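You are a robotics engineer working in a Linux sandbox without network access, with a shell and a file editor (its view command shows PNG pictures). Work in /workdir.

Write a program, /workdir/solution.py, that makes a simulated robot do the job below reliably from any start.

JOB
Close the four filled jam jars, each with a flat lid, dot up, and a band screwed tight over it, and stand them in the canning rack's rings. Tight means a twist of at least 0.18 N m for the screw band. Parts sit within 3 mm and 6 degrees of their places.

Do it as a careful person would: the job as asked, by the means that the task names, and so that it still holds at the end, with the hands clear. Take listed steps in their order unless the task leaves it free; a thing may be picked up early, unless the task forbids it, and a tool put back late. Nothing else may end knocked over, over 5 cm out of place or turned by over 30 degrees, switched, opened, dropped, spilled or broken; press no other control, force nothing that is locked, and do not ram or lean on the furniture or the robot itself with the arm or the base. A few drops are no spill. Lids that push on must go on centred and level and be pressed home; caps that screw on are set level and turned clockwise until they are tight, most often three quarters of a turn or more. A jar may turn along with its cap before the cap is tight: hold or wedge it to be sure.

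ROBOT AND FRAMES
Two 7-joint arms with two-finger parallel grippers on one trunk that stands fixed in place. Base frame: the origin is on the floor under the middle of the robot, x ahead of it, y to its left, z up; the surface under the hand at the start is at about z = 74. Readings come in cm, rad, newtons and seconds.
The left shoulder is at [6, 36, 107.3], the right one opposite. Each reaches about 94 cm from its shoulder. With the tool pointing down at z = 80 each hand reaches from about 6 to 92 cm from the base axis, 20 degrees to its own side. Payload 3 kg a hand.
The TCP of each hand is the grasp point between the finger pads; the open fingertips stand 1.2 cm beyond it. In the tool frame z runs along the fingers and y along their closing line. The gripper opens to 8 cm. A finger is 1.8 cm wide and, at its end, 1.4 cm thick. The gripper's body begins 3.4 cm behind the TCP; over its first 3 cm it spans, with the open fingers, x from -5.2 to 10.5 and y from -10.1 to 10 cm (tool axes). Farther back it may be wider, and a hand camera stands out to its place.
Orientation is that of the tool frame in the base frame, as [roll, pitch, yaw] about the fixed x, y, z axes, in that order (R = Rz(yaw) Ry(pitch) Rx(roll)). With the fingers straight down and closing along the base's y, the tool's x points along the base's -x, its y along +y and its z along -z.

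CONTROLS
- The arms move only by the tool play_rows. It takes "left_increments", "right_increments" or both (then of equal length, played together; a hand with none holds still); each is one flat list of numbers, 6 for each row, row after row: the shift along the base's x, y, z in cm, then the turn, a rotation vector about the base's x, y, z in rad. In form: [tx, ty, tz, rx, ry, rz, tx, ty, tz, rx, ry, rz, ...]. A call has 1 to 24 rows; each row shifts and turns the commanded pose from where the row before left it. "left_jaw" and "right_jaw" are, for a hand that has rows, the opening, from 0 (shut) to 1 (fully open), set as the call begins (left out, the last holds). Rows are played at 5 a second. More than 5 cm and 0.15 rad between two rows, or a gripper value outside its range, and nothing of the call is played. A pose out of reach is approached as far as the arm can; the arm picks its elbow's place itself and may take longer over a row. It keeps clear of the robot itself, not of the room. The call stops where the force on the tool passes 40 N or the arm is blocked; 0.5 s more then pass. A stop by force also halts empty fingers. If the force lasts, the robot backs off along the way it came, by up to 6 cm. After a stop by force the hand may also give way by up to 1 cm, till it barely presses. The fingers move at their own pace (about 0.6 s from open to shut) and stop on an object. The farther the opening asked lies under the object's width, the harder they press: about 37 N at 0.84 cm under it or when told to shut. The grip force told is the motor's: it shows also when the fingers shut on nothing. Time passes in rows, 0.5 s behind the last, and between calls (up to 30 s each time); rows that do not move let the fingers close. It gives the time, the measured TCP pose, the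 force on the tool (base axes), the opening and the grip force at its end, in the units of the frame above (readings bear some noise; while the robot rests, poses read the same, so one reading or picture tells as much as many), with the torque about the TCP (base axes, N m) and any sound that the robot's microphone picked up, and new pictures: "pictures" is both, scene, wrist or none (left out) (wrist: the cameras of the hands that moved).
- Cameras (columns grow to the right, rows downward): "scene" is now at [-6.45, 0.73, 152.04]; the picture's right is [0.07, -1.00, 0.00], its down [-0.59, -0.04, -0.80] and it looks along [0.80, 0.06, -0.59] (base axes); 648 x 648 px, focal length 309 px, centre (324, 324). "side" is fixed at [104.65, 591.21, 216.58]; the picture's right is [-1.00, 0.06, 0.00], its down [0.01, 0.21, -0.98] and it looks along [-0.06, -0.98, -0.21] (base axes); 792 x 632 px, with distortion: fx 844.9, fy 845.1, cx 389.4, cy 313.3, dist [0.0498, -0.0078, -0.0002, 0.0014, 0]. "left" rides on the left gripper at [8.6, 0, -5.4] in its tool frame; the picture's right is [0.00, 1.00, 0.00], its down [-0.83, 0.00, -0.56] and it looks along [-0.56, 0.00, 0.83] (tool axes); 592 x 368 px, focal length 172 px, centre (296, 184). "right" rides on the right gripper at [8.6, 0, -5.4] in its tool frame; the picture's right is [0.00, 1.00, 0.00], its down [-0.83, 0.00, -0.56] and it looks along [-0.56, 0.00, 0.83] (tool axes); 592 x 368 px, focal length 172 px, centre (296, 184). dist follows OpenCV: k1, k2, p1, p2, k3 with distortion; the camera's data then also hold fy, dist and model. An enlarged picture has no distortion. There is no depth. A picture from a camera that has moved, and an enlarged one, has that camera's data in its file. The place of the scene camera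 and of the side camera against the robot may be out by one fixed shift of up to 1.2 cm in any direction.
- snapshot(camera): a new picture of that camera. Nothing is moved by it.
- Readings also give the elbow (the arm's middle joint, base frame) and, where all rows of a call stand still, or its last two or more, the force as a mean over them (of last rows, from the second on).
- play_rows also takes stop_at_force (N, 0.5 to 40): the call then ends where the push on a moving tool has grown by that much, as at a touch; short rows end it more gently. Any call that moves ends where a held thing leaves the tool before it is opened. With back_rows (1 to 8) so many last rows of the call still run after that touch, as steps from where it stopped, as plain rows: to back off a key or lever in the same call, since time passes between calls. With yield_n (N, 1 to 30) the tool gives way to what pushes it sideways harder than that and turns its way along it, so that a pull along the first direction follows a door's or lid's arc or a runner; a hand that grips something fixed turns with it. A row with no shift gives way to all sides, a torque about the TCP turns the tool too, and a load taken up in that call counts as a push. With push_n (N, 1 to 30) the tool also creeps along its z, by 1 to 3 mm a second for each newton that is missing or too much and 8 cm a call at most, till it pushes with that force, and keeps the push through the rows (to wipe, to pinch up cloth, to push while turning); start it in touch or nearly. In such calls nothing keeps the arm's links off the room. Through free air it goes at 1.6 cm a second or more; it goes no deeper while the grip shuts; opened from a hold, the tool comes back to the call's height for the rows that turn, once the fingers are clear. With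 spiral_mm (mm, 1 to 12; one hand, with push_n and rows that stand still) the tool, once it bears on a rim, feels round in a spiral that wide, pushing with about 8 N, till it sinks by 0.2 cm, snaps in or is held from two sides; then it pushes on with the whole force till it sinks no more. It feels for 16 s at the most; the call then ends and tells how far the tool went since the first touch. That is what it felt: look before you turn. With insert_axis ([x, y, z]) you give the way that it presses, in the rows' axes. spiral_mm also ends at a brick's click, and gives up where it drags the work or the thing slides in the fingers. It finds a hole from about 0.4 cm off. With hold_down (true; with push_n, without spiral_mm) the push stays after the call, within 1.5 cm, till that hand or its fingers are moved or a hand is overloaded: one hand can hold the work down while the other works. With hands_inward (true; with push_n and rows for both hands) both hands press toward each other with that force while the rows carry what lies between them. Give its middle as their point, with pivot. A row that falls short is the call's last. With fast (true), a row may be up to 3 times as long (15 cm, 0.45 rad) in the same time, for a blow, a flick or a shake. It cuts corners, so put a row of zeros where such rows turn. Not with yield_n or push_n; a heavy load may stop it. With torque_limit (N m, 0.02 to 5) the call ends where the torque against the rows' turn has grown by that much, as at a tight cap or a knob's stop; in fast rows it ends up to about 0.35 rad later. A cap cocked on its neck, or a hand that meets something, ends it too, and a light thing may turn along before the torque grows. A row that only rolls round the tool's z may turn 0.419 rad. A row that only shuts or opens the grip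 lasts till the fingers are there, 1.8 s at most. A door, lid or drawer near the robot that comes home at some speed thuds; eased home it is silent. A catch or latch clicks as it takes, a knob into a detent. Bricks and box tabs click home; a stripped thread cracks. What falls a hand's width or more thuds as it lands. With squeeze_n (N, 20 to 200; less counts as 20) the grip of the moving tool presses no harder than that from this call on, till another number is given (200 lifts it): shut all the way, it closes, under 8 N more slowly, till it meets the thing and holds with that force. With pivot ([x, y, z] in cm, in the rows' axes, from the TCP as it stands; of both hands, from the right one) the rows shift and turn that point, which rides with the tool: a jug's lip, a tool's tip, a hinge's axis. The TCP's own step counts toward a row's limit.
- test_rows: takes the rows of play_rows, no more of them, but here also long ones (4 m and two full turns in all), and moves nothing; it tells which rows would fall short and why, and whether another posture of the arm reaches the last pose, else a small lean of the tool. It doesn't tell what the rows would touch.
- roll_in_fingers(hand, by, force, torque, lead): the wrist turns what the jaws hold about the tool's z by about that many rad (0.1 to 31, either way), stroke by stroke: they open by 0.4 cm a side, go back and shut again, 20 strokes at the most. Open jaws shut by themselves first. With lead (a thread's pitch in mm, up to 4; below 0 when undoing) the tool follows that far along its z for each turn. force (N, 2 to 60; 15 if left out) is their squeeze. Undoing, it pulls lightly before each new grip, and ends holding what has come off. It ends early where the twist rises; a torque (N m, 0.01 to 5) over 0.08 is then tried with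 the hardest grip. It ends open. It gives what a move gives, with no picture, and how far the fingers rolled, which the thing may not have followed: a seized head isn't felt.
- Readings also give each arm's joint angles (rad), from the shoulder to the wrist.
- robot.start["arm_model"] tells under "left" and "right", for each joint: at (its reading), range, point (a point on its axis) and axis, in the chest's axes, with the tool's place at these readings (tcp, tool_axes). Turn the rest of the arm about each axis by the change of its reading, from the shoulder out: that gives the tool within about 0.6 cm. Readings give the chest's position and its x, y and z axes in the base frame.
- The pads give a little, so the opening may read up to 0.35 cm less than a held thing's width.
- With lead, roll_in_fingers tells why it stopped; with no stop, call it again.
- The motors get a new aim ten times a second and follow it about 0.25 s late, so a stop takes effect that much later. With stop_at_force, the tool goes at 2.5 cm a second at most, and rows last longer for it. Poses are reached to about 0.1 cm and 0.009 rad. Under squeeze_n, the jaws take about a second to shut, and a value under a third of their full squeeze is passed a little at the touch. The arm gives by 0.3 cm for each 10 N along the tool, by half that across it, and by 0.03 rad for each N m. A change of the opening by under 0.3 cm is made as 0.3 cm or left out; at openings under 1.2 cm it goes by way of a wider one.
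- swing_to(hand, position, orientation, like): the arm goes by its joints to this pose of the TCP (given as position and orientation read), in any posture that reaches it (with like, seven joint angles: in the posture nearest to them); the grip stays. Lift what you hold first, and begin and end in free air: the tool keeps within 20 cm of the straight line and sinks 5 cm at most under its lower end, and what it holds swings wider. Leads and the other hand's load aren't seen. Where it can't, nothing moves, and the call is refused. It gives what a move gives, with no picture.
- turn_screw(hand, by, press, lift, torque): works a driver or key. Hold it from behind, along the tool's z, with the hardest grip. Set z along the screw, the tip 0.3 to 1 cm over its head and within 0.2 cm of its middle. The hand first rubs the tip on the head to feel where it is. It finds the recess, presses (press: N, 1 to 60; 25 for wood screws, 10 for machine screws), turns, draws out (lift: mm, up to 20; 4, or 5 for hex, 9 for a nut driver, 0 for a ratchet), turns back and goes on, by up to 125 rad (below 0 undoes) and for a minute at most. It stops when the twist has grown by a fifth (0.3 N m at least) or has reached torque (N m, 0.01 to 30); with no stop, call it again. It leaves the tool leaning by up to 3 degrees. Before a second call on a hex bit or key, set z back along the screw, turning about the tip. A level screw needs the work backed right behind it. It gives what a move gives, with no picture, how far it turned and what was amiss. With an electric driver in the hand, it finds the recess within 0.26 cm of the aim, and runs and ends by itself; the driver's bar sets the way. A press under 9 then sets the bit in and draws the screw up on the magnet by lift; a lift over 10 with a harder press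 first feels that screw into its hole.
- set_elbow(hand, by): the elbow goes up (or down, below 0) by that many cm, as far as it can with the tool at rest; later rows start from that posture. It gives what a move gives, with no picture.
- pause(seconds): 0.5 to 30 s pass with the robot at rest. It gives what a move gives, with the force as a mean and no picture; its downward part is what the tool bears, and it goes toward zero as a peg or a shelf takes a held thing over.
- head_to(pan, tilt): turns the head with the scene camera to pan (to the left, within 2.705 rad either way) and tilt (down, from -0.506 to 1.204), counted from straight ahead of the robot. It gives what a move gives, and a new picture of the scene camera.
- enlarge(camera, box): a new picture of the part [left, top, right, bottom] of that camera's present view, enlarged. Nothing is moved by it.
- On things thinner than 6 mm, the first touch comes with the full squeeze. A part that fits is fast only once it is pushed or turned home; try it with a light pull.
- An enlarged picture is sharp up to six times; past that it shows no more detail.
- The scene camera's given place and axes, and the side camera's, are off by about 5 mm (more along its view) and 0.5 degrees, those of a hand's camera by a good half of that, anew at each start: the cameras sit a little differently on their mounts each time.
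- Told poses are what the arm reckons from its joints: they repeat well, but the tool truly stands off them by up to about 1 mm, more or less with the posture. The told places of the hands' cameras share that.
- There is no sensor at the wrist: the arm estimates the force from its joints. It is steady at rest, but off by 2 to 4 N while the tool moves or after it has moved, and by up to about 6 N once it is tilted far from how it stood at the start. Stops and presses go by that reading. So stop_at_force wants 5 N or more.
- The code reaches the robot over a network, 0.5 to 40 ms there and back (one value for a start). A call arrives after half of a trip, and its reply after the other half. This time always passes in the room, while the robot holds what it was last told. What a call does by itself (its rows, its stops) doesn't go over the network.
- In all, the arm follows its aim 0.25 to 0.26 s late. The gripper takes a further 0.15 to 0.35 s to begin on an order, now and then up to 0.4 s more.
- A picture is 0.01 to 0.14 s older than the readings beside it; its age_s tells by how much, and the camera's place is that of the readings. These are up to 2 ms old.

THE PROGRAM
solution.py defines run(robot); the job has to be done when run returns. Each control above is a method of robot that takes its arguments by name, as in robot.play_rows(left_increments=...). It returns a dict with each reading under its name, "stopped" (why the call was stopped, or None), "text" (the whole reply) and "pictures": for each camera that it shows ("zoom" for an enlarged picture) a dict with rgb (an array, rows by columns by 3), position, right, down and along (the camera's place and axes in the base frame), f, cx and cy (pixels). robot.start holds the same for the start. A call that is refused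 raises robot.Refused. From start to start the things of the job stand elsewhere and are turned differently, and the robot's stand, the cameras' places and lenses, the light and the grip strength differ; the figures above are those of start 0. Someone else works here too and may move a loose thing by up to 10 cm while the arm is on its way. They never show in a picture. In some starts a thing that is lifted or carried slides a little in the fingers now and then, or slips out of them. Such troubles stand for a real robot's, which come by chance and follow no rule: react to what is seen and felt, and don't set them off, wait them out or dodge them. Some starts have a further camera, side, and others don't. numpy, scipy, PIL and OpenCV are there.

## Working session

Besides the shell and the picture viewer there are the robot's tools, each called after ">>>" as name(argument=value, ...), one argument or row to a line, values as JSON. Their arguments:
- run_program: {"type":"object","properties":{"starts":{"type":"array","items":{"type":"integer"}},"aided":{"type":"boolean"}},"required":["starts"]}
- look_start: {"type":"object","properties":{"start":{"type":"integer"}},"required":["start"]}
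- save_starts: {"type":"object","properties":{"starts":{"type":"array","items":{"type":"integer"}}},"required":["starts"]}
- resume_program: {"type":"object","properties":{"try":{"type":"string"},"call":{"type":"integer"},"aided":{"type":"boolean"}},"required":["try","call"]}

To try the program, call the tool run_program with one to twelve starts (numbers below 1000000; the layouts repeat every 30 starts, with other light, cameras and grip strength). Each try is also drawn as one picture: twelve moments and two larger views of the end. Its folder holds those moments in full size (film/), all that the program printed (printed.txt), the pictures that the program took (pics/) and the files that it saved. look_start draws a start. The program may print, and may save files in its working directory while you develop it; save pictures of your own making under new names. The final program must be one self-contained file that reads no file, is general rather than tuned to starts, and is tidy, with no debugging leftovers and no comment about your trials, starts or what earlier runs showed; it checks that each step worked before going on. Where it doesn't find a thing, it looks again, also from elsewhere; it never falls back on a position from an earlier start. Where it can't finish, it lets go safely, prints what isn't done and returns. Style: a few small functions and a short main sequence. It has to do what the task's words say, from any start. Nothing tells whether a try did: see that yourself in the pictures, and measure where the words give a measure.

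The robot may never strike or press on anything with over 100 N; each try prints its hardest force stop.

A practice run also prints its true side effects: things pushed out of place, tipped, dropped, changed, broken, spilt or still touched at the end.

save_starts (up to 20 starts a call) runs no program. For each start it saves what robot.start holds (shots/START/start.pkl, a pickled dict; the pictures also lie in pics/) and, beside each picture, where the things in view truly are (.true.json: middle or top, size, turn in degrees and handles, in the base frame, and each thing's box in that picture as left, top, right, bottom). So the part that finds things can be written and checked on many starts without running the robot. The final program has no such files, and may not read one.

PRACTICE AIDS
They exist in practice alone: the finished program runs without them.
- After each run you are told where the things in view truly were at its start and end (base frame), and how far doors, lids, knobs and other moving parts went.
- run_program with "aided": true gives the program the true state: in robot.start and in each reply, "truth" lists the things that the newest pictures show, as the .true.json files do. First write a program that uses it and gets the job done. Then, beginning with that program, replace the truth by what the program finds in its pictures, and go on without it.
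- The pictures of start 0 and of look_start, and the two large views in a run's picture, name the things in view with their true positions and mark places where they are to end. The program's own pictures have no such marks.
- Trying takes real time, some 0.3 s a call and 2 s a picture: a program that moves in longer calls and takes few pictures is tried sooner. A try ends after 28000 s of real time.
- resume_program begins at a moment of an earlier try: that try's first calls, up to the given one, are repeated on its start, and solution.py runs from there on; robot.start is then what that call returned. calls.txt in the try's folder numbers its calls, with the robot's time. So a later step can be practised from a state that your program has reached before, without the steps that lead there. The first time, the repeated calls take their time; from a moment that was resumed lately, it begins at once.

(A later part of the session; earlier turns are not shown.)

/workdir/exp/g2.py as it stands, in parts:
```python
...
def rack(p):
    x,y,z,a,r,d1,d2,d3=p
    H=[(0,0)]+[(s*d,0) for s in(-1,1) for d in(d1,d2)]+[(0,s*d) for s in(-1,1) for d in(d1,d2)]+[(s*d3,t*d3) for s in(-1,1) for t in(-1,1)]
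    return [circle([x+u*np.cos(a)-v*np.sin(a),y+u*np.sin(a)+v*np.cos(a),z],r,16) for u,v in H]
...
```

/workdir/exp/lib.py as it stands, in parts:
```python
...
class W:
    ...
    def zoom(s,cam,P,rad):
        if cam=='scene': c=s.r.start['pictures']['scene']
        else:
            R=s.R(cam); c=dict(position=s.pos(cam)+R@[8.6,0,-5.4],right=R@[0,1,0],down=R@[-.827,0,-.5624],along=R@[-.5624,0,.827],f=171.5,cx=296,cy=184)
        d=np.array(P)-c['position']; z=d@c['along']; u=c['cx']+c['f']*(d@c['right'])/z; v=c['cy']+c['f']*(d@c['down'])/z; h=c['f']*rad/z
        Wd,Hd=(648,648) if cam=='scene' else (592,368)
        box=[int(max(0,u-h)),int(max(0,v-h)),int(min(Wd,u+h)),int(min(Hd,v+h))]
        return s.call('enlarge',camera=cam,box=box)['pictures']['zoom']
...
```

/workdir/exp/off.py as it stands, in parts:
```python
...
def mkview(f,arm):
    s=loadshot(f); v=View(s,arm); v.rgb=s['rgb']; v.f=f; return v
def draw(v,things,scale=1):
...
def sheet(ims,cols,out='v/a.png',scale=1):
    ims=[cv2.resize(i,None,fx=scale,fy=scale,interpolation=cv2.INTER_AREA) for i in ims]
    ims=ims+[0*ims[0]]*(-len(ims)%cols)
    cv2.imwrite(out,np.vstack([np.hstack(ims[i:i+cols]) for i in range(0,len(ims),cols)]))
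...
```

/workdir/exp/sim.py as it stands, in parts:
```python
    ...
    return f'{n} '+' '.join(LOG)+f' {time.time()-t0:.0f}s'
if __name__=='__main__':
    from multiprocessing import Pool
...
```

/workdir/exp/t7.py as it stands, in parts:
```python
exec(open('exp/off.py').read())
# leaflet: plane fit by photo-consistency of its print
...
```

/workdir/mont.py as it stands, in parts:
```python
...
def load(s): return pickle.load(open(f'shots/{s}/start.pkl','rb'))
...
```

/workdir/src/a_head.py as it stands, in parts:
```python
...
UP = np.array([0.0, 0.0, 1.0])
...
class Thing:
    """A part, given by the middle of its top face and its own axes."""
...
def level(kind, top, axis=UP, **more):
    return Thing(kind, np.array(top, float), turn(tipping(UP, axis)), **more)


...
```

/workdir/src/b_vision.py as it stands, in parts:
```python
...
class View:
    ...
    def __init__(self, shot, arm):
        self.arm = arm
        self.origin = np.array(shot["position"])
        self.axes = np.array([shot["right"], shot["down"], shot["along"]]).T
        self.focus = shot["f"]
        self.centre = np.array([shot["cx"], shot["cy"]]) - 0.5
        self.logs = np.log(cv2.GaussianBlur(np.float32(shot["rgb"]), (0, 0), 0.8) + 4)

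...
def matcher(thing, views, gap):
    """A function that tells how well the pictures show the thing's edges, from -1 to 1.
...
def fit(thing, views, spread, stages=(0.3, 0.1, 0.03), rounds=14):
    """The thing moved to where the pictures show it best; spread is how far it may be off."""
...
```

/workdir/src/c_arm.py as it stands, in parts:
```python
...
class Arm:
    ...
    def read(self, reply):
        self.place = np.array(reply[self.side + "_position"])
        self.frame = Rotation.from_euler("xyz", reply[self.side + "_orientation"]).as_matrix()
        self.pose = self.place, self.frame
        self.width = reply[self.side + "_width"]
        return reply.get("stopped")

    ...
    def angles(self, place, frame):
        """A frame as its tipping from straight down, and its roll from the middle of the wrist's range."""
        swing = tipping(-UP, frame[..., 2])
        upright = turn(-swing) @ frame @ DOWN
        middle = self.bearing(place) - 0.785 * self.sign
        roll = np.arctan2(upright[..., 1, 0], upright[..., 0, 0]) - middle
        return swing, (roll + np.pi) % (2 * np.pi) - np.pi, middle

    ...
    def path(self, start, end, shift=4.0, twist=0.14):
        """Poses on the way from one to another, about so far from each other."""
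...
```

```bash
cd /workdir && cat > exp/dev.py <<'E'


# ---- dev logging (not part of the final program)
import pickle as _pk, time as _tm, traceback as _tb
_F=None; _S=dict(truth=[],calls=0,time=0,locs=[])
def _log(*a):
    with np.printoptions(precision=2,suppress=True,linewidth=250): print(f"[{_S['calls']} t{_S['time']:.0f}]",*a,file=_F,flush=True)
def _d(t): return f"{t.kind}{'*'*t.lidded}{np.round(t.top,2).tolist()} t{np.degrees(t.tilt):.1f} m{t.match:.2f}"
class _Robot:
    def __init__(s,r): s.r=r; s.start=r.start; s.Refused=r.Refused
    def __getattr__(s,n):
        def f(**k):
            _S['calls']+=1
            r=getattr(s.r,n)(**k); _S['time']=r.get('time',_S['time']); _S['last']=r
            if r.get('truth'): _S['truth']=r['truth']
            if n=='test_rows' and 'fall short' in r['text']: _log('  test_rows:',r['text'][:160].replace('\n',' '))
            if n in('play_rows','swing_to'):
                ex=[l for l in r['text'].split('\n') if not l.startswith(('time','left_','right_','chest','head pan','left joints','right joints'))]
                if ex and not (k.get('stop_at_force')==7 and len(ex)==1): _log('  ',n,{a:b for a,b in k.items() if 'incre' not in a and a!='like'},' / '.join(ex)[:300])
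            return r
        return f
_NAME={'jar':'jam jar','lid':'jar lid','band':'band','ring':'rack'}; _HH={'jar':3.4,'lid':.13,'band':.7,'ring':-1.7}
def _true(t):
    c=t.top-_HH[t.kind]*t.axis; tr=[x for x in _S['truth'] if _NAME[t.kind] in x['name']]
    if not tr or t.kind=='ring': return ''
    x=min(tr,key=lambda x:np.linalg.norm(c-x['centre'])); return f" | err {np.round(c-x['centre'],2).tolist()} t{x['tilt']}"
def _wrap(owner,name,after=None,before=None):
    f=owner[name] if isinstance(owner,dict) else getattr(owner,name)
    def g(*a,**k):
        if before: before(*a,**k)
        r=f(*a,**k)
        if after: after(r,*a,**k)
        return r
    if isinstance(owner,dict): owner[name]=g
    else: setattr(owner,name,g)
_G=globals()
def _fit(r,thing,views,spread,stages=None,**k):
    if stages==():
        _log('   seen',_d(r),'d',r.top-_S['guess'].top,_true(r)); v=views[0]
        _S['locs'].append(dict(call=_S['calls'],guess=vars(_S['guess']),seen=vars(r),mount=v.arm.mount,green=v.arm.green,spread=spread,pose=v.arm.pose,truth=[x for x in _S['truth'] if np.linalg.norm(r.top-x['centre'])<9],origin=v.origin))
        _pk.dump(_S['locs'],open('locs.pkl','wb'))
_wrap(_G,'fit',_fit)
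_wrap(Arm,'locate',before=lambda s,t,*a:_S.update(guess=t))
def _survey(r,b):
    _log('SURVEY rack',b.rack.top,round(b.rack.match,2),'; '.join(_d(t) for t in b.things if t.kind!='ring'))
    _S['n']=_S.get('n',0)+1; _pk.dump(dict(call=_S['calls'],ground=b.ground,things=[vars(t) for t in b.things+[b.rack]],arms=[(a.mount,a.green) for a in b.arms]),open(f"survey{_S['n']}.pkl",'wb'))
_wrap(Bench,'survey',_survey)
_wrap(_G,'calibrate',lambda r,arm,*a:_log('cal',arm.side,arm.mount*[1,1,1,100,100,100],round(r,2)))
def _lean(p): return round(np.degrees(np.arccos(np.clip(-p.take[1][:,2]@p.thing.axis,-1,1)))*np.sign(p.take[1][:,0]@p.thing.axis+1e-6))
_wrap(_G,'pick',lambda p,b,_:_log('  held',p.arm.side,'w',p.arm.width,'lean',_lean(p),'at',p.arm.place,'miss',p.arm.place-p.take[0]),lambda b,p:_log('PICK',_d(p.thing),p.arm.side,'lean',_lean(p),'to',p.goal.top,'score',round(p.score,1)))
_wrap(Arm,'feel',lambda r,s,d:_log('  felt',r,s.place,'sank',round(_S['z']-s.place[2],2),'F',_S['last'][s.side+'_contact_force']),lambda s,d:_S.update(z=s.place[2]))
_wrap(_G,'screw',lambda r,s,ang,*a:_log('  screw',r,'turned',round((_S['q']-s.angles(*s.pose)[1]),2),s.place,'w',s.width,'F',_S['last'][s.side+'_contact_force'],'Tz',_S['last'][s.side+'_ft_torque'][2]),lambda s,*a:_S.update(q=s.angles(*s.pose)[1]))
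_wrap(_G,'let_go',before=lambda b,a:_log('LETGO',a.side,a.place,a.width,_tb.format_exc().split('\n')[-2]))
_run=run
def run(robot):
    global _F
    _F=open('log.txt','w'); t0=_tm.time()
    try: _run(_Robot(robot))
    finally: _log('END real',round(_tm.time()-t0),'cpu',round(_tm.process_time()))
E
cat > mk.sh <<'E'
#!/bin/sh
cd /workdir; cat src/a_head.py src/b_vision.py src/c_arm.py src/d_bench.py src/e_job.py > solution.py
[ "$1" = final ] || cat exp/dev.py >> solution.py
python3 -c "exec(open('solution.py').read())" && wc -l solution.py
E
chmod +x mk.sh && ./mk.sh
```

```text
970 solution.py
```

>>> run_program(
  starts=[26],
  aided=true,
)

```text
start 26: the program ran to its end; ended at 1350 s after 767 calls; force stops 0; side effects: none; picture: runs/015_start26/film.png
truly, at the start (base frame, cm): canning rack middle [75.3, 2.0, 77.2], turned -90.0 degrees; filled jam jar middle [80.0, 19.0, 78.2], turned -120.0 degrees; flat jar lid middle [82.2, -14.5, 76.7], turned -90.0 degrees; filled jam jar middle [84.4, 28.7, 78.2], turned 152.0 degrees; flat jar lid middle [82.3, -22.5, 76.7], turned -90.0 degrees; filled jam jar middle [61.2, 24.0, 78.2], turned -134.0 degrees; flat jar lid middle [74.2, -14.5, 76.7], turned -90.0 degrees; filled jam jar middle [71.0, 32.7, 78.2], turned 173.0 degrees; flat jar lid middle [74.3, -22.5, 76.7], turned -90.0 degrees; screw band middle [78.9, -30.5, 75.5], turned -90.0 degrees; screw band middle [64.7, -13.1, 75.5], turned -90.0 degrees; screw band middle [61.4, -21.3, 75.5], turned -130.0 degrees; screw band middle [65.3, -30.8, 75.5], turned 67.0 degrees; lid stand middle [78.3, -18.5, 75.6], turned -90.0 degrees; canning board middle [73.1, 2.0, 74.4], turned -90.0 degrees
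truly, at the end (base frame, cm): canning rack middle [75.4, 2.5, 77.2], turned -90.0 degrees; filled jam jar middle [65.9, 14.0, 78.2], turned -141.0 degrees; flat jar lid middle [75.0, 1.6, 75.8], turned 1.0 degrees; filled jam jar middle [84.4, 28.8, 78.2], turned 152.0 degrees; flat jar lid middle [82.4, -22.4, 76.7], turned -90.0 degrees; filled jam jar middle [61.2, 24.0, 78.2], turned -134.0 degrees; flat jar lid middle [74.7, -13.9, 76.7], turned -86.0 degrees; filled jam jar middle [71.0, 32.8, 78.2], turned 173.0 degrees; flat jar lid middle [74.4, -22.5, 76.7], turned -90.0 degrees; screw band middle [78.9, -30.5, 75.5], turned -90.0 degrees; screw band middle [64.7, -13.1, 75.5], turned -90.0 degrees; screw band middle [61.4, -21.3, 75.5], turned -130.0 degrees; screw band middle [65.3, -30.8, 75.5], turned 67.0 degrees; lid stand middle [78.4, -18.4, 75.6], turned -90.0 degrees; canning board middle [73.1, 2.0, 74.4], turned -90.0 degrees; canning leaflet middle [99.8, 4.3, 87.3], turned -90.0 degrees
Looking again: a jar is not where it was
Looking again: a lid did not come to rest at its height
Looking again: a lid did not come to rest at its height
Looking again: a lid did not come to rest at its height
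Looking again: the right arm was stopped: stopped in row 6 (right hand): the held thing left the tool; the commanded pose is now the measured one
Looking again: a lid is not where it was
Looking again: a lid is not where it was
Looking again: a lid is not where it was
Looking again: a lid is not where it was
Looking again: a lid is not where it was
Looking again: a lid is not where it was
Looking again: a lid is not where it was
Looking again: a lid is not where it was
Looking again: a lid is not where it was
Not done
```

```bash
cd /workdir && cut -c1-260 runs/015_start26/log.txt | grep -v SURVEY | head -70; tail -1 runs/015_start26/log.txt; grep SURVEY runs/015_start26/log.txt | head -1
```

```text
[40 t69] cal left [ 0.2   0.03 -0.04 -0.39  0.1  -0.38] 0.37
[52 t94] cal right [ 0.07 -0.14  0.17  0.16 -0.09 -0.14] 0.24
[56 t94] PICK jar[80.15, 18.84, 81.8] t4.3 m0.58 left lean 0 to [65.75 14.25 81.6 ] score 13.9
[58 t112]    seen jar[81.65, 20.51, 82.11] t26.9 m0.08 d [1.5  1.67 0.3 ]  | err [4.4, -1.95, 0.88] t0
[58 t112] LETGO left [75.09 20.   87.05] 7.99 <run_path>.Trouble: a jar is not where it was
[89 t156] PICK jar[76.44, 25.47, 81.78] t4.1 m0.52 left lean 0 to [65.75 14.25 81.6 ] score 14.0
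[91 t173]    seen jar[76.52, 25.44, 81.85] t9.6 m0.65 d [ 0.08 -0.03  0.08]  | err [-0.31, -0.05, 0.3] t0
[94 t174]    seen jar[76.49, 25.5, 81.59] t3.4 m0.62 d [-0.02  0.06 -0.26]  | err [0.01, -0.12, 0.0] t0
[99 t183]   held left w 5.33 lean 0 at [76.45 25.47 79.4 ] miss [-0.04 -0.03  0.01]
[102 t186]    seen jar[66.06, 14.04, 89.05] t6.7 m0.42 d [ 0.32 -0.23  0.05]  | err [0.2, -0.16, 0.07] t0
[108 t196]   felt True [65.57 14.24 79.67] sank 0.85 F [0.0, 1.0, -2.8]
[111 t199]   test_rows: right hand would fall short: row 7, 8 (row 7: the arm would meet the other arm; short by 12.1 cm and 0.052 rad; no clear posture reaches the last pose from here
[112 t199]   test_rows: right hand would fall short: row 6, 7 (row 6: the arm would meet the other arm; short by 9.9 cm and 0.244 rad; no clear posture reaches the last pose from here;
[113 t199]   test_rows: right hand would fall short: row 7, 8 (row 7: the arm would meet the other arm; short by 14.6 cm and 0.052 rad; no clear posture reaches the last pose from here
[114 t199]   test_rows: right hand would fall short: row 8, 9 (row 8: the arm would meet the other arm; short by 15.3 cm and 0.157 rad; no clear posture reaches the last pose from here
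[115 t199]   test_rows: right hand would fall short: row 8, 9 (row 8: the arm would meet the other arm; short by 16.9 cm and 0.175 rad; no clear posture reaches the last pose from here
[116 t199]   test_rows: right hand would fall short: row 7, 8 (row 7: the arm would meet the other arm; short by 9.1 cm and 0.209 rad; no clear posture reaches the last pose from here;
[117 t199]   test_rows: right hand would fall short: row 7, 8 (row 7: the arm would meet the other arm; short by 11.1 cm and 0.017 rad; no clear posture reaches the last pose from here
[118 t199]   test_rows: right hand would fall short: row 9, 10, 11 (row 9: the arm would meet the other arm; short by 4.8 cm and 0.489 rad; no clear posture reaches the last pose from 
[119 t199]   test_rows: right hand would fall short: row 9, 10, 11 (row 9: the arm would meet the other arm; short by 5.4 cm and 0.559 rad; no clear posture reaches the last pose from 
[120 t199]   test_rows: right hand would fall short: row 9, 10, 11, 12 (row 9: the arm would meet the other arm; short by 2.2 cm and 0.227 rad; no clear posture reaches the last pose f
[122 t199]   test_rows: right hand would fall short: row 8, 9 (row 8: the arm would meet the other arm; short by 9.3 cm and 0.175 rad; no clear posture reaches the last pose from here;
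[123 t199]   test_rows: right hand would fall short: row 8, 9 (row 8: the arm would meet the other arm; short by 11.7 cm and 0.017 rad; no clear posture reaches the last pose from here
[124 t199]   test_rows: right hand would fall short: row 7, 8, 9 (row 7: the arm would meet the other arm; short by 0.4 cm and 0.0 rad; no clear posture reaches the last pose from here
[125 t199]   test_rows: right hand would fall short: row 7, 8, 9 (row 7: the arm would meet the other arm; short by 3.1 cm and 0.017 rad; no clear posture reaches the last pose from he
[126 t199]   test_rows: right hand would fall short: row 8, 9, 10 (row 8: the arm would meet the other arm; short by 6.3 cm and 0.017 rad; no clear posture reaches the last pose from h
[127 t199]   test_rows: right hand would fall short: row 5, 6 (row 5: the arm would meet the other arm; short by 8.7 cm and 0.122 rad; no clear posture reaches the last pose from here;
[128 t199]   test_rows: right hand would fall short: row 6, 7 (row 6: the arm would meet the other arm; short by 11.0 cm and 0.349 rad; no clear posture reaches the last pose from here
[129 t199]   test_rows: right hand would fall short: row 6, 7 (row 6: the arm would meet the other arm; short by 13.2 cm and 0.489 rad; no clear posture reaches the last pose from here
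[130 t199]   test_rows: right hand would fall short: row 6, 7, 8 (row 6: the arm would meet the other arm; short by 3.7 cm and 0.14 rad; no clear posture reaches the last pose from her
[131 t199]   test_rows: right hand would fall short: row 10, 11, 12 (row 10: the arm would meet the other arm; short by 5.8 cm and 0.506 rad; no clear posture reaches the last pose fro
[131 t199] PICK lid[74.2, -14.57, 77.12] t2.4 m0.46 left lean 17 to [65.75 14.25 81.83] score 7.9
[133 t205]    seen lid[74.29, -14.65, 76.93] t0.2 m0.96 d [ 0.09 -0.08 -0.19]  | err [0.09, -0.15, 0.1] t0
[134 t205]   test_rows: right hand would fall short: row 4, 5, 6, 7 (row 4: the arm would meet the other arm; short by 6.2 cm and 0.0 rad; no clear posture reaches the last pose from h
[135 t205]   test_rows: right hand would fall short: row 3, 4, 5, 6, 7 (row 3: the arm would meet the other arm; short by 7.9 cm and 0.209 rad; no clear posture reaches the last pose f
[136 t205]   test_rows: right hand would fall short: row 3, 4, 5, 6, 7, 8 (row 3: the arm would meet the other arm; short by 9.9 cm and 0.262 rad; another posture of the arm reaches th
[137 t205]   test_rows: right hand would fall short: row 5, 6, 7, 8, 9, 10, 11 (row 5: the arm would meet the other arm; short by 5.1 cm and 0.489 rad; no clear posture reaches the las
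[140 t208]    seen lid[74.28, -14.63, 77.05] t2.5 m0.96 d [-0.01  0.01  0.12]  | err [0.08, -0.14, 0.22] t0
[141 t208]   test_rows: right hand would fall short: row 3, 4, 5, 6, 7 (row 3: the arm would meet the other arm; short by 11.6 cm and 0.297 rad; no clear posture reaches the last pose 
[142 t208]   test_rows: right hand would fall short: row 3, 4, 5, 6, 7 (row 3: the arm would meet the other arm; short by 13.2 cm and 0.332 rad; no clear posture reaches the last pose 
[143 t208]   test_rows: right hand would fall short: row 2, 3, 4, 5, 6, 7, 8 (row 2: the arm would meet the other arm; short by 1.0 cm and 0.035 rad; no clear posture reaches the last 
[144 t208]   test_rows: right hand would fall short: row 2, 3, 4, 5, 6, 7, 8, 9, 10, 11 (row 2: the arm would meet the other arm; short by 5.0 cm and 0.087 rad; no clear posture reache
[145 t208]   test_rows: right hand would fall short: row 2, 3, 4, 5, 6, 7, 8, 9, 10, 11, 12 (row 2: the arm would meet the other arm; short by 4.2 cm and 0.105 rad; another posture of 
[152 t218]   held left w 4.59 lean 26 at [ 73.92 -14.22  76.99] miss [-0.03  0.29 -0.58]
[155 t224]    seen jar[65.92, 13.96, 81.6] t0.0 m0.57 d [ 0.17 -0.29  0.  ]  | err [0.02, -0.14, -0.0] t0
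[156 t224]    seen lid[67.63, 9.49, 89.87] t0.4 m0.96 d [-0.19 -0.14  0.02]  | err [0.02, -0.11, 0.14] t1
[164 t235]   felt True [66.02 13.48 83.08] sank 0.02 F [1.0, 0.2, -0.7]
[164 t235] LETGO left [66.02 13.48 83.08] 4.59 <run_path>.Trouble: a lid did not come to rest at its height
[169 t250]   felt False [ 74.01 -14.24  76.89] sank 2.17 F [1.8, -1.0, 5.9]
[202 t302] PICK lid[82.18, -14.5, 77.15] t2.5 m0.44 right lean 0 to [65.92 13.84 81.83] score 9.4
[204 t317]    seen lid[82.2, -14.39, 76.99] t0.1 m0.76 d [ 0.02  0.11 -0.16]  | err [-0.0, 0.11, 0.16] t0
[207 t321]    seen lid[82.22, -14.48, 77.0] t0.8 m0.93 d [ 0.02 -0.09  0.  ]  | err [0.02, 0.02, 0.17] t0
[212 t329]   held right w 4.57 lean 9 at [ 82.09 -14.4   77.67] miss [-0.03  0.    0.08]
[215 t333]    seen jar[65.77, 14.03, 81.6] t0.0 m0.67 d [-0.15  0.19  0.  ]  | err [-0.13, 0.03, -0.0] t0
[216 t333]    seen lid[64.62, 15.17, 89.21] t0.2 m0.78 d [-0.16 -0.12  0.01]  | err [-0.08, -0.03, 0.18] t0
[224 t346]   felt True [65.81 14.29 82.86] sank 0.9 F [-0.8, 0.0, 1.9]
[224 t346] LETGO right [65.81 14.29 82.86] 4.57 <run_path>.Trouble: a lid did not come to rest at its height
[229 t358]   felt True [ 82.1  -14.39  77.67] sank 2.02 F [-0.5, 0.0, 0.8]
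[260 t406] PICK lid[82.18, -14.54, 77.14] t1.7 m0.42 right lean 9 to [65.91 13.83 81.83] score 9.3
[262 t428]    seen lid[82.15, -14.5, 77.01] t0.1 m0.94 d [-0.03  0.04 -0.14]  | err [-0.05, -0.0, 0.18] t0
[265 t430]    seen lid[82.16, -14.5, 76.96] t0.4 m0.93 d [ 0.01  0.01 -0.05]  | err [-0.04, 0.0, 0.13] t0
[270 t438]   held right w 4.54 lean 9 at [ 82.05 -14.45  77.49] miss [-0.01 -0.03 -0.06]
[273 t442]    seen jar[65.78, 14.01, 81.6] t0.0 m0.67 d [-0.13  0.18  0.  ]  | err [-0.12, 0.01, -0.0] t0
[274 t442]    seen lid[64.68, 15.08, 89.39] t0.6 m0.76 d [-0.09 -0.14  0.09]  | err [-0.12, -0.02, 0.26] t1
[280 t452]   felt True [65.79 14.26 82.86] sank 0.67 F [-0.1, -0.6, 0.7]
[280 t452] LETGO right [65.79 14.26 82.86] 4.54 <run_path>.Trouble: a lid did not come to rest at its height
[286 t466]   felt True [ 82.11 -14.36  77.94] sank 1.61 F [-0.7, 0.0, 2.2]
[317 t513] PICK lid[82.18, -14.6, 77.13] t2.6 m0.43 right lean 0 to [65.92 13.82 81.83] score 9.3
[319 t530]    seen lid[82.2, -14.48, 77.03] t0.1 m0.77 d [ 0.02  0.12 -0.11]  | err [-0.0, 0.12, 0.2] t0
[322 t533]    seen lid[82.2, -14.59, 77.06] t1.3 m0.93 d [-0.   -0.11  0.04]  | err [-0.0, 0.0, 0.23] t0
[767 t1350] END real 1515 cpu 218
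[52 t94] SURVEY rack [75.33  1.93 75.5 ] 0.66 jar[71.15, 32.63, 81.68] t0.7 m0.62; jar[84.59, 28.6, 81.74] t0.3 m0.60; jar[80.15, 18.84, 81.8] t4.3 m0.58; jar[61.39, 23.8, 81.65] t6.3 m0.54; lid[74.2, -14.56, 77.13] t1.4 m0.45; lid[82.18, -14.5, 77.16] t1.4 m0.44; lid[74.27, -22.54, 77.12] t1.3 m0.44; lid[82.24, -22.46, 77.14] t2.4 m0.43; band[64.67, -13.16, 76.29] t0.0 m0.52; band[61.33, -21.21, 76.34] t0.0 m0.52; band[65.24, -30.79, 76.2] t0.0 m0.52; band[78.87, -30.39, 76.06] t0.0 m0.44
```

```bash
cd /workdir && cut -c1-230 runs/015_start26/log.txt | grep -v -e SURVEY -e test_rows | sed -n '39,70p'; grep SURVEY runs/015_start26/log.txt | tail -1; python3 - <<'E'
import pickle
L=pickle.load(open('/workdir/runs/015_start26/locs.pkl','rb'))
for l in L[5:12]: print(l['call'],[(t['name'],t['centre'],t['foot_top_z']) for t in l['truth'] if l['seen']['kind'] in t['name'].split()[-1]][:1])
E
```

```text
[317 t513] PICK lid[82.18, -14.6, 77.13] t2.6 m0.43 right lean 0 to [65.92 13.82 81.83] score 9.3
[319 t530]    seen lid[82.2, -14.48, 77.03] t0.1 m0.77 d [ 0.02  0.12 -0.11]  | err [-0.0, 0.12, 0.2] t0
[322 t533]    seen lid[82.2, -14.59, 77.06] t1.3 m0.93 d [-0.   -0.11  0.04]  | err [-0.0, 0.0, 0.23] t0
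[327 t541]   held right w 4.54 lean 9 at [ 82.07 -14.57  77.67] miss [-0.03 -0.06  0.02]
[329 t545]    play_rows {} heard: thud / stopped in row 6 (right hand): the held thing left the tool; the commanded pose is now the measured one
[329 t545] LETGO right [71.43  3.62 89.88] 2.09 <run_path>.Trouble: the right arm was stopped: stopped in row 6 (right hand): the held thing left the tool; the commanded pose is now the measured one
[359 t591] PICK lid[74.39, -14.35, 77.13] t2.0 m0.43 right lean 0 to [65.9  13.85 81.83] score 9.9
[361 t612]    seen lid[74.37, -14.2, 77.02] t0.2 m0.76 d [-0.01  0.15 -0.11]  | err [-0.03, 0.1, 0.19] t0
[364 t614]    seen lid[74.31, -14.25, 77.07] t0.6 m0.89 d [-0.06 -0.05  0.05]  | err [-0.09, 0.05, 0.24] t0
[369 t622]   held right w 4.55 lean 0 at [ 74.24 -14.28  77.7 ] miss [-0.07 -0.03  0.03]
[372 t626]    seen jar[65.8, 14.09, 81.6] t0.0 m0.61 d [-0.09  0.24  0.  ]  | err [-0.1, 0.09, -0.0] t0
[373 t626]    seen lid[65.86, 13.93, 89.14] t0.8 m0.56 d [-0.11 -0.03  0.  ]  | err [-0.14, 0.03, 0.21] t1
[373 t626] LETGO right [65.91 13.89 89.77] 4.55 <run_path>.Trouble: a lid is not where it was
[378 t639]   felt False [ 74.26 -14.28  77.61] sank 2.06 F [-1.8, -1.2, 9.7]
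[409 t686] PICK lid[74.34, -14.34, 77.1] t0.9 m0.44 right lean 0 to [65.94 13.81 81.83] score 9.9
[411 t703]    seen lid[74.32, -14.23, 76.98] t0.2 m0.85 d [-0.02  0.11 -0.12]  | err [-0.08, 0.07, 0.15] t0
[414 t705]    seen lid[74.27, -14.27, 77.05] t0.4 m0.93 d [-0.05 -0.05  0.07]  | err [-0.13, 0.03, 0.22] t0
[419 t713]   held right w 4.55 lean 0 at [ 74.29 -14.3   77.66] miss [ 0.02 -0.03  0.01]
[422 t717]    seen jar[65.84, 14.07, 81.6] t0.0 m0.60 d [-0.11  0.27  0.  ]  | err [-0.06, 0.07, -0.0] t0
[423 t717]    seen lid[65.92, 13.88, 89.25] t0.2 m0.56 d [ 0.    0.01 -0.09]  | err [-0.08, -0.02, 0.22] t0
[423 t717] LETGO right [65.94 13.85 89.96] 4.55 <run_path>.Trouble: a lid is not where it was
[426 t728]   felt True [ 74.35 -14.23  77.67] sank 1.97 F [-0.4, 0.5, 0.3]
[456 t773] PICK lid[74.42, -14.26, 77.11] t1.8 m0.42 right lean 0 to [65.96 13.85 81.83] score 9.9
[458 t792]    seen lid[74.39, -14.15, 76.99] t0.2 m0.76 d [-0.04  0.11 -0.12]  | err [-0.01, 0.05, 0.16] t0
[461 t794]    seen lid[74.37, -14.17, 77.0] t0.2 m0.91 d [-0.01 -0.02  0.01]  | err [-0.03, 0.03, 0.17] t0
[466 t802]   held right w 4.55 lean 0 at [ 74.38 -14.19  77.57] miss [ 0.01 -0.02 -0.03]
[469 t806]    seen jar[65.81, 14.11, 81.6] t0.0 m0.61 d [-0.15  0.26  0.  ]  | err [-0.09, 0.11, -0.0] t0
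[470 t806]    seen lid[65.94, 13.92, 89.41] t0.6 m0.55 d [-0.05 -0.01  0.05]  | err [-0.06, 0.02, 0.18] t0
[470 t806] LETGO right [66.   13.91 89.93] 4.55 <run_path>.Trouble: a lid is not where it was
[474 t818]   felt False [ 74.48 -14.08  77.56] sank 2.02 F [-1.5, -1.1, 9.5]
[505 t864] PICK lid[74.49, -14.14, 77.14] t0.4 m0.44 right lean 0 to [65.95 13.83 81.83] score 10.0
[507 t883]    seen lid[74.48, -14.03, 76.99] t0.2 m0.84 d [-0.01  0.11 -0.15]  | err [-0.02, 0.07, 0.16] t0
[744 t1305] SURVEY rack [75.43  2.41 75.5 ] 0.69 jar[65.88, 13.87, 81.76] t2.1 m0.64; jar[61.3, 23.86, 81.84] t1.5 m0.57; jar[71.14, 32.62, 81.84] t1.2 m0.56; jar[84.59, 28.66, 81.77] t2.8 m0.54; lid[74.61, -13.94, 77.16] t0.7 m0.42; lid[74.38, -22.49, 77.18] t2.1 m0.41; lid[75.01, 1.5, 76.24] t1.5 m0.40; lid[82.33, -22.46, 77.19] t2.5 m0.40; band[65.3, -30.79, 76.27] t0.0 m0.54; band[61.39, -21.26, 76.32] t0.0 m0.52; band[64.75, -13.22, 76.26] t0.0 m0.50; band[78.82, -30.35, 76.41] t0.0 m0.48
140 [('flat jar lid', [82.2, -14.5, 76.7], [76.4, 76.9])]
155 [('filled jam jar', [65.9, 14.1, 78.2], [74.8, 81.6])]
156 [('flat jar lid', [67.6, 9.6, 89.6], [89.3, 89.9])]
204 [('flat jar lid', [82.2, -14.5, 76.7], [76.4, 76.9])]
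207 [('flat jar lid', [82.2, -14.5, 76.7], [76.4, 76.9])]
215 [('filled jam jar', [65.9, 14.0, 78.2], [74.8, 81.6])]
216 [('flat jar lid', [64.7, 15.2, 88.9], [88.6, 89.1])]
```

View /workdir/runs/015_start26/film.png

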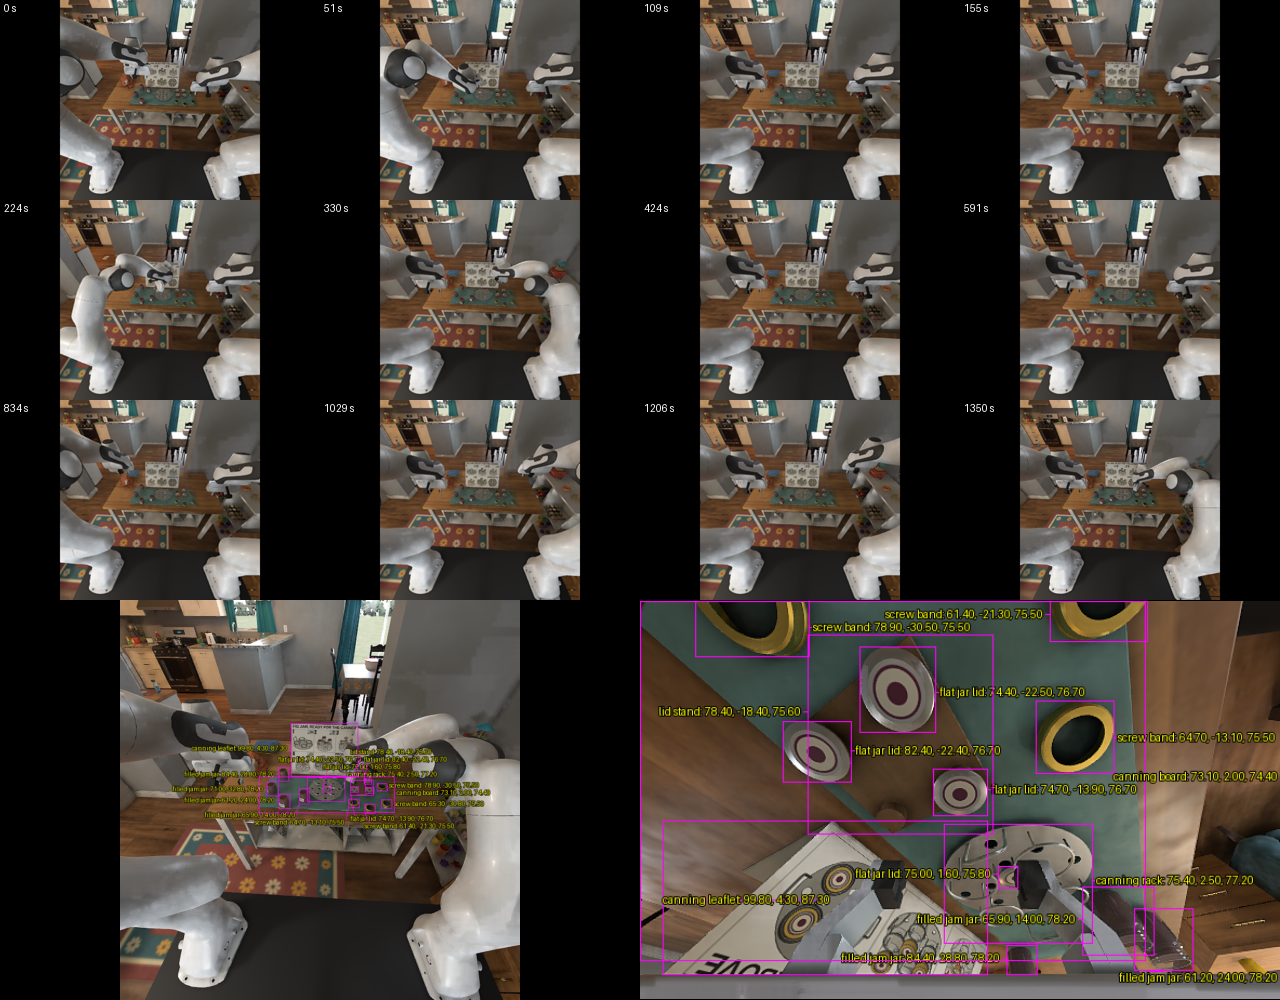

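```bash
cd /workdir && cat > exp/locs.py <<'E'
exec(open('exp/off.py').read())
def getlocs(run):
    L=pickle.load(open(f'runs/{run}/locs.pkl','rb')); fs={}
    for f in glob.glob(f'runs/{run}/pics/*zoom.json'): fs[f]=json.load(open(f))
    for l in L:
        n=lambda f:abs(int(os.path.basename(f).split('_')[0])-l['call'])
        c=[f for f in fs if np.allclose(fs[f]['position'],l['origin'],atol=.002)]
        k=min(c,key=n) if c else None
        l['v']=mkview(k[:-4]+'png',types.SimpleNamespace(mount=l['mount'],green=l['green'])) if k else None
        l['guess']=Thing(**l['guess']); l['seen']=Thing(**l['seen'])
    return L
if __name__=='__main__':
    L=getlocs(sys.argv[1]); want=[int(a) for a in sys.argv[2:]]
    ims=[]
    for l in L:
        if l['call'] in want or not want:
            im=cv2.resize(draw(l['v'],[l['seen']]),(592,368)); cv2.putText(im,str(l['call']),(5,20),0,.7,(255,255,255),2); ims.append(im)
    sheet(ims[:30],3 if len(ims)<=12 else 5,scale=.9 if len(ims)<=12 else .54)
E
ls runs/015_start26/pics | wc -l; ls runs/015_start26/pics | sed -n '30,50p'; python3 exp/locs.py 015_start26 91 94 102 133 155 156 204 207 215 216 373 364
```

```text
300
052_zoom.png
054_zoom.json
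054_zoom.png
057_zoom.json
057_zoom.png
059_zoom.json
059_zoom.png
070_zoom.json
070_zoom.png
079_zoom.json
079_zoom.png
083_zoom.json
083_zoom.png
085_zoom.json
085_zoom.png
092_zoom.json
092_zoom.png
096_zoom.json
096_zoom.png
098_zoom.json
098_zoom.png
```

View /workdir/v/a.png

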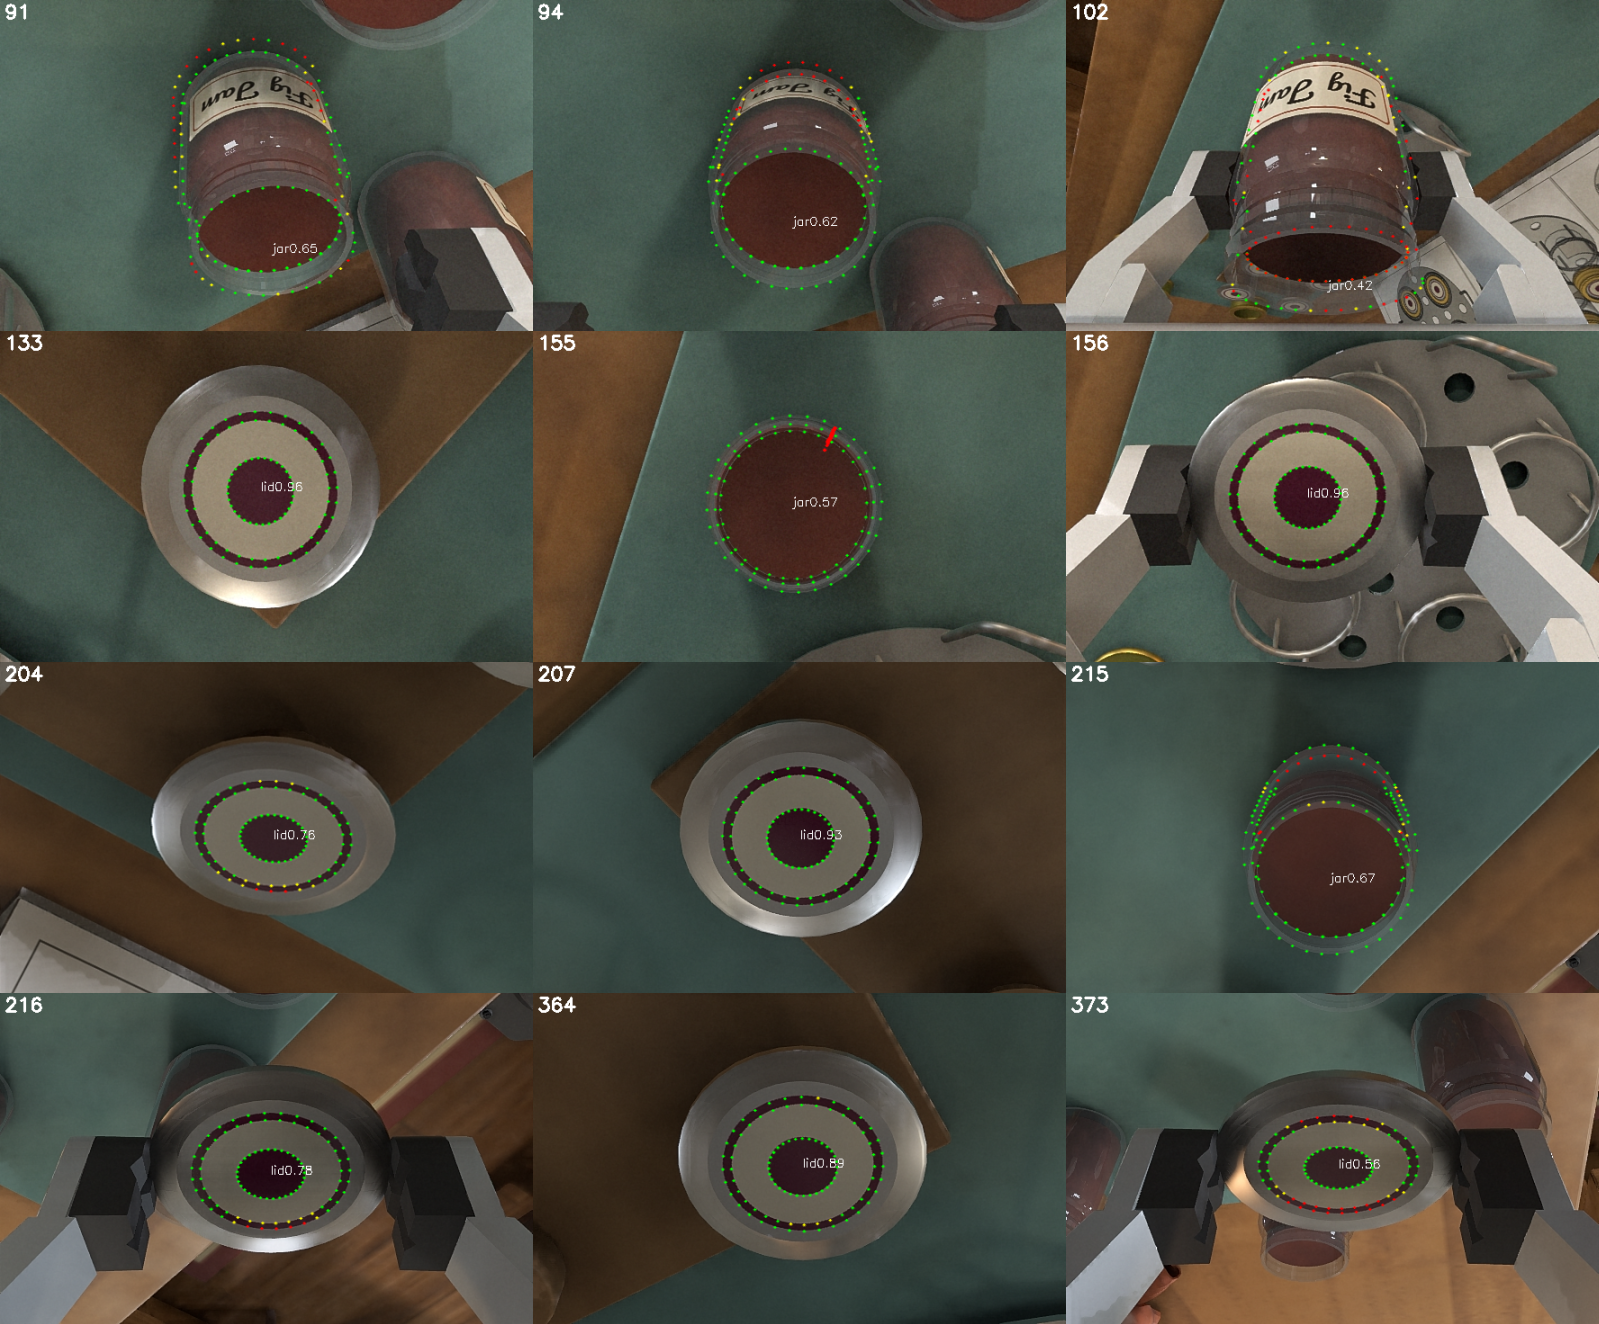

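```bash
cd /workdir && sed -n '148,175p' runs/015_start26/calls.txt | cut -c1-330; cat > exp/t8.py <<'E'
exec(open('exp/locs.py').read().split("if __name__")[0])
L=getlocs('015_start26')
def m(t,v): return [round(float(matcher(t,[v],g)(np.zeros((1,6)))[0]),2) for g in(.04,.07,.12)]
for l in L:
    if l['call'] in(91,94,102,155,215,273,372):
        tr=[t for t in l['truth'] if 'jam' in t['name']]; tr=min(tr,key=lambda t:np.linalg.norm(l['seen'].middle-t['centre']))
        t0=level('jar',np.array(tr['centre'])+3.4*UP)
        a=fit(t0,[l['v']],(.1,.1,0,0,0,0),(.1,.04)); b=fit(t0,[l['v']],(.1,.1,.1,0,0,0),(.1,.04)); c=fit(t0,[l['v']],(.1,.1,.1,.03,.03,0),(.1,.04))
        print(l['call'],'run',m(l['seen'],l['v']),*[f'| {x.top-t0.top} t{np.degrees(x.tilt):.1f} {m(x,l["v"])}' for x in(a,b,c)])
E
python3 exp/t8.py
```

```text
148 211.2 s play_rows
149 213.4 s play_rows
150 214.3 s play_rows
151 215.2 s play_rows
152 217.8 s play_rows
153 219.3 s play_rows
154 224.4 s play_rows
155 224.5 s enlarge
156 224.6 s enlarge
157 225.9 s play_rows
158 228.4 s play_rows
159 229.3 s play_rows
160 230.2 s play_rows
161 231.7 s play_rows
162 232.6 s play_rows
163 233.6 s play_rows
164 235.1 s play_rows
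165 236.0 s play_rows
166 241.2 s play_rows
167 244.1 s play_rows
168 249.4 s play_rows
169 250.3 s play_rows
170 252.7 s play_rows
171 253.8 s play_rows
172 254.7 s play_rows
173 256.2 s play_rows
174 261.5 s play_rows
175 263.3 s play_rows
91 run [0.43, 0.54, 0.65] | [ 0.1  -0.17  0.  ] t0.0 [0.48, 0.56, 0.61] | [ 0.098 -0.168  0.003] t0.0 [0.48, 0.56, 0.61] | [ 0.737 -0.481 -0.318] t6.1 [0.51, 0.63, 0.72]
94 run [0.48, 0.56, 0.62] | [ 0.076 -0.14   0.   ] t0.0 [0.51, 0.58, 0.63] | [ 0.093 -0.15  -0.038] t0.0 [0.51, 0.59, 0.63] | [ 0.152 -0.175 -0.078] t0.7 [0.52, 0.6, 0.65]
102 run [0.28, 0.35, 0.42] | [ 0.075 -0.078  0.   ] t0.0 [0.37, 0.46, 0.51] | [ 0.062 -0.038  0.038] t0.0 [0.39, 0.46, 0.51] | [-0.02   0.081  0.019] t1.8 [0.4, 0.46, 0.5]
155 run [0.38, 0.47, 0.57] | [ 0.018 -0.141  0.   ] t0.0 [0.38, 0.47, 0.57] | [ 0.011 -0.14  -0.148] t0.0 [0.4, 0.47, 0.55] | [ 0.15  -0.029  0.085] t4.2 [0.38, 0.5, 0.58]
215 run [0.54, 0.63, 0.67] | [-0.131  0.039  0.   ] t0.0 [0.54, 0.63, 0.67] | [-0.137  0.047 -0.031] t0.0 [0.54, 0.63, 0.67] | [-0.152  0.049 -0.041] t0.3 [0.55, 0.64, 0.68]
273 run [0.54, 0.63, 0.67] | [-0.126  0.018  0.   ] t0.0 [0.55, 0.63, 0.67] | [-0.135  0.03  -0.054] t0.0 [0.55, 0.64, 0.67] | [-0.147  0.041 -0.071] t0.2 [0.56, 0.64, 0.68]
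372 run [0.53, 0.6, 0.61] | [-0.097  0.095  0.   ] t0.0 [0.53, 0.6, 0.61] | [-0.095  0.104 -0.02 ] t0.0 [0.53, 0.6, 0.62] | [-0.112  0.057  0.01 ] t0.5 [0.53, 0.61, 0.61]
```

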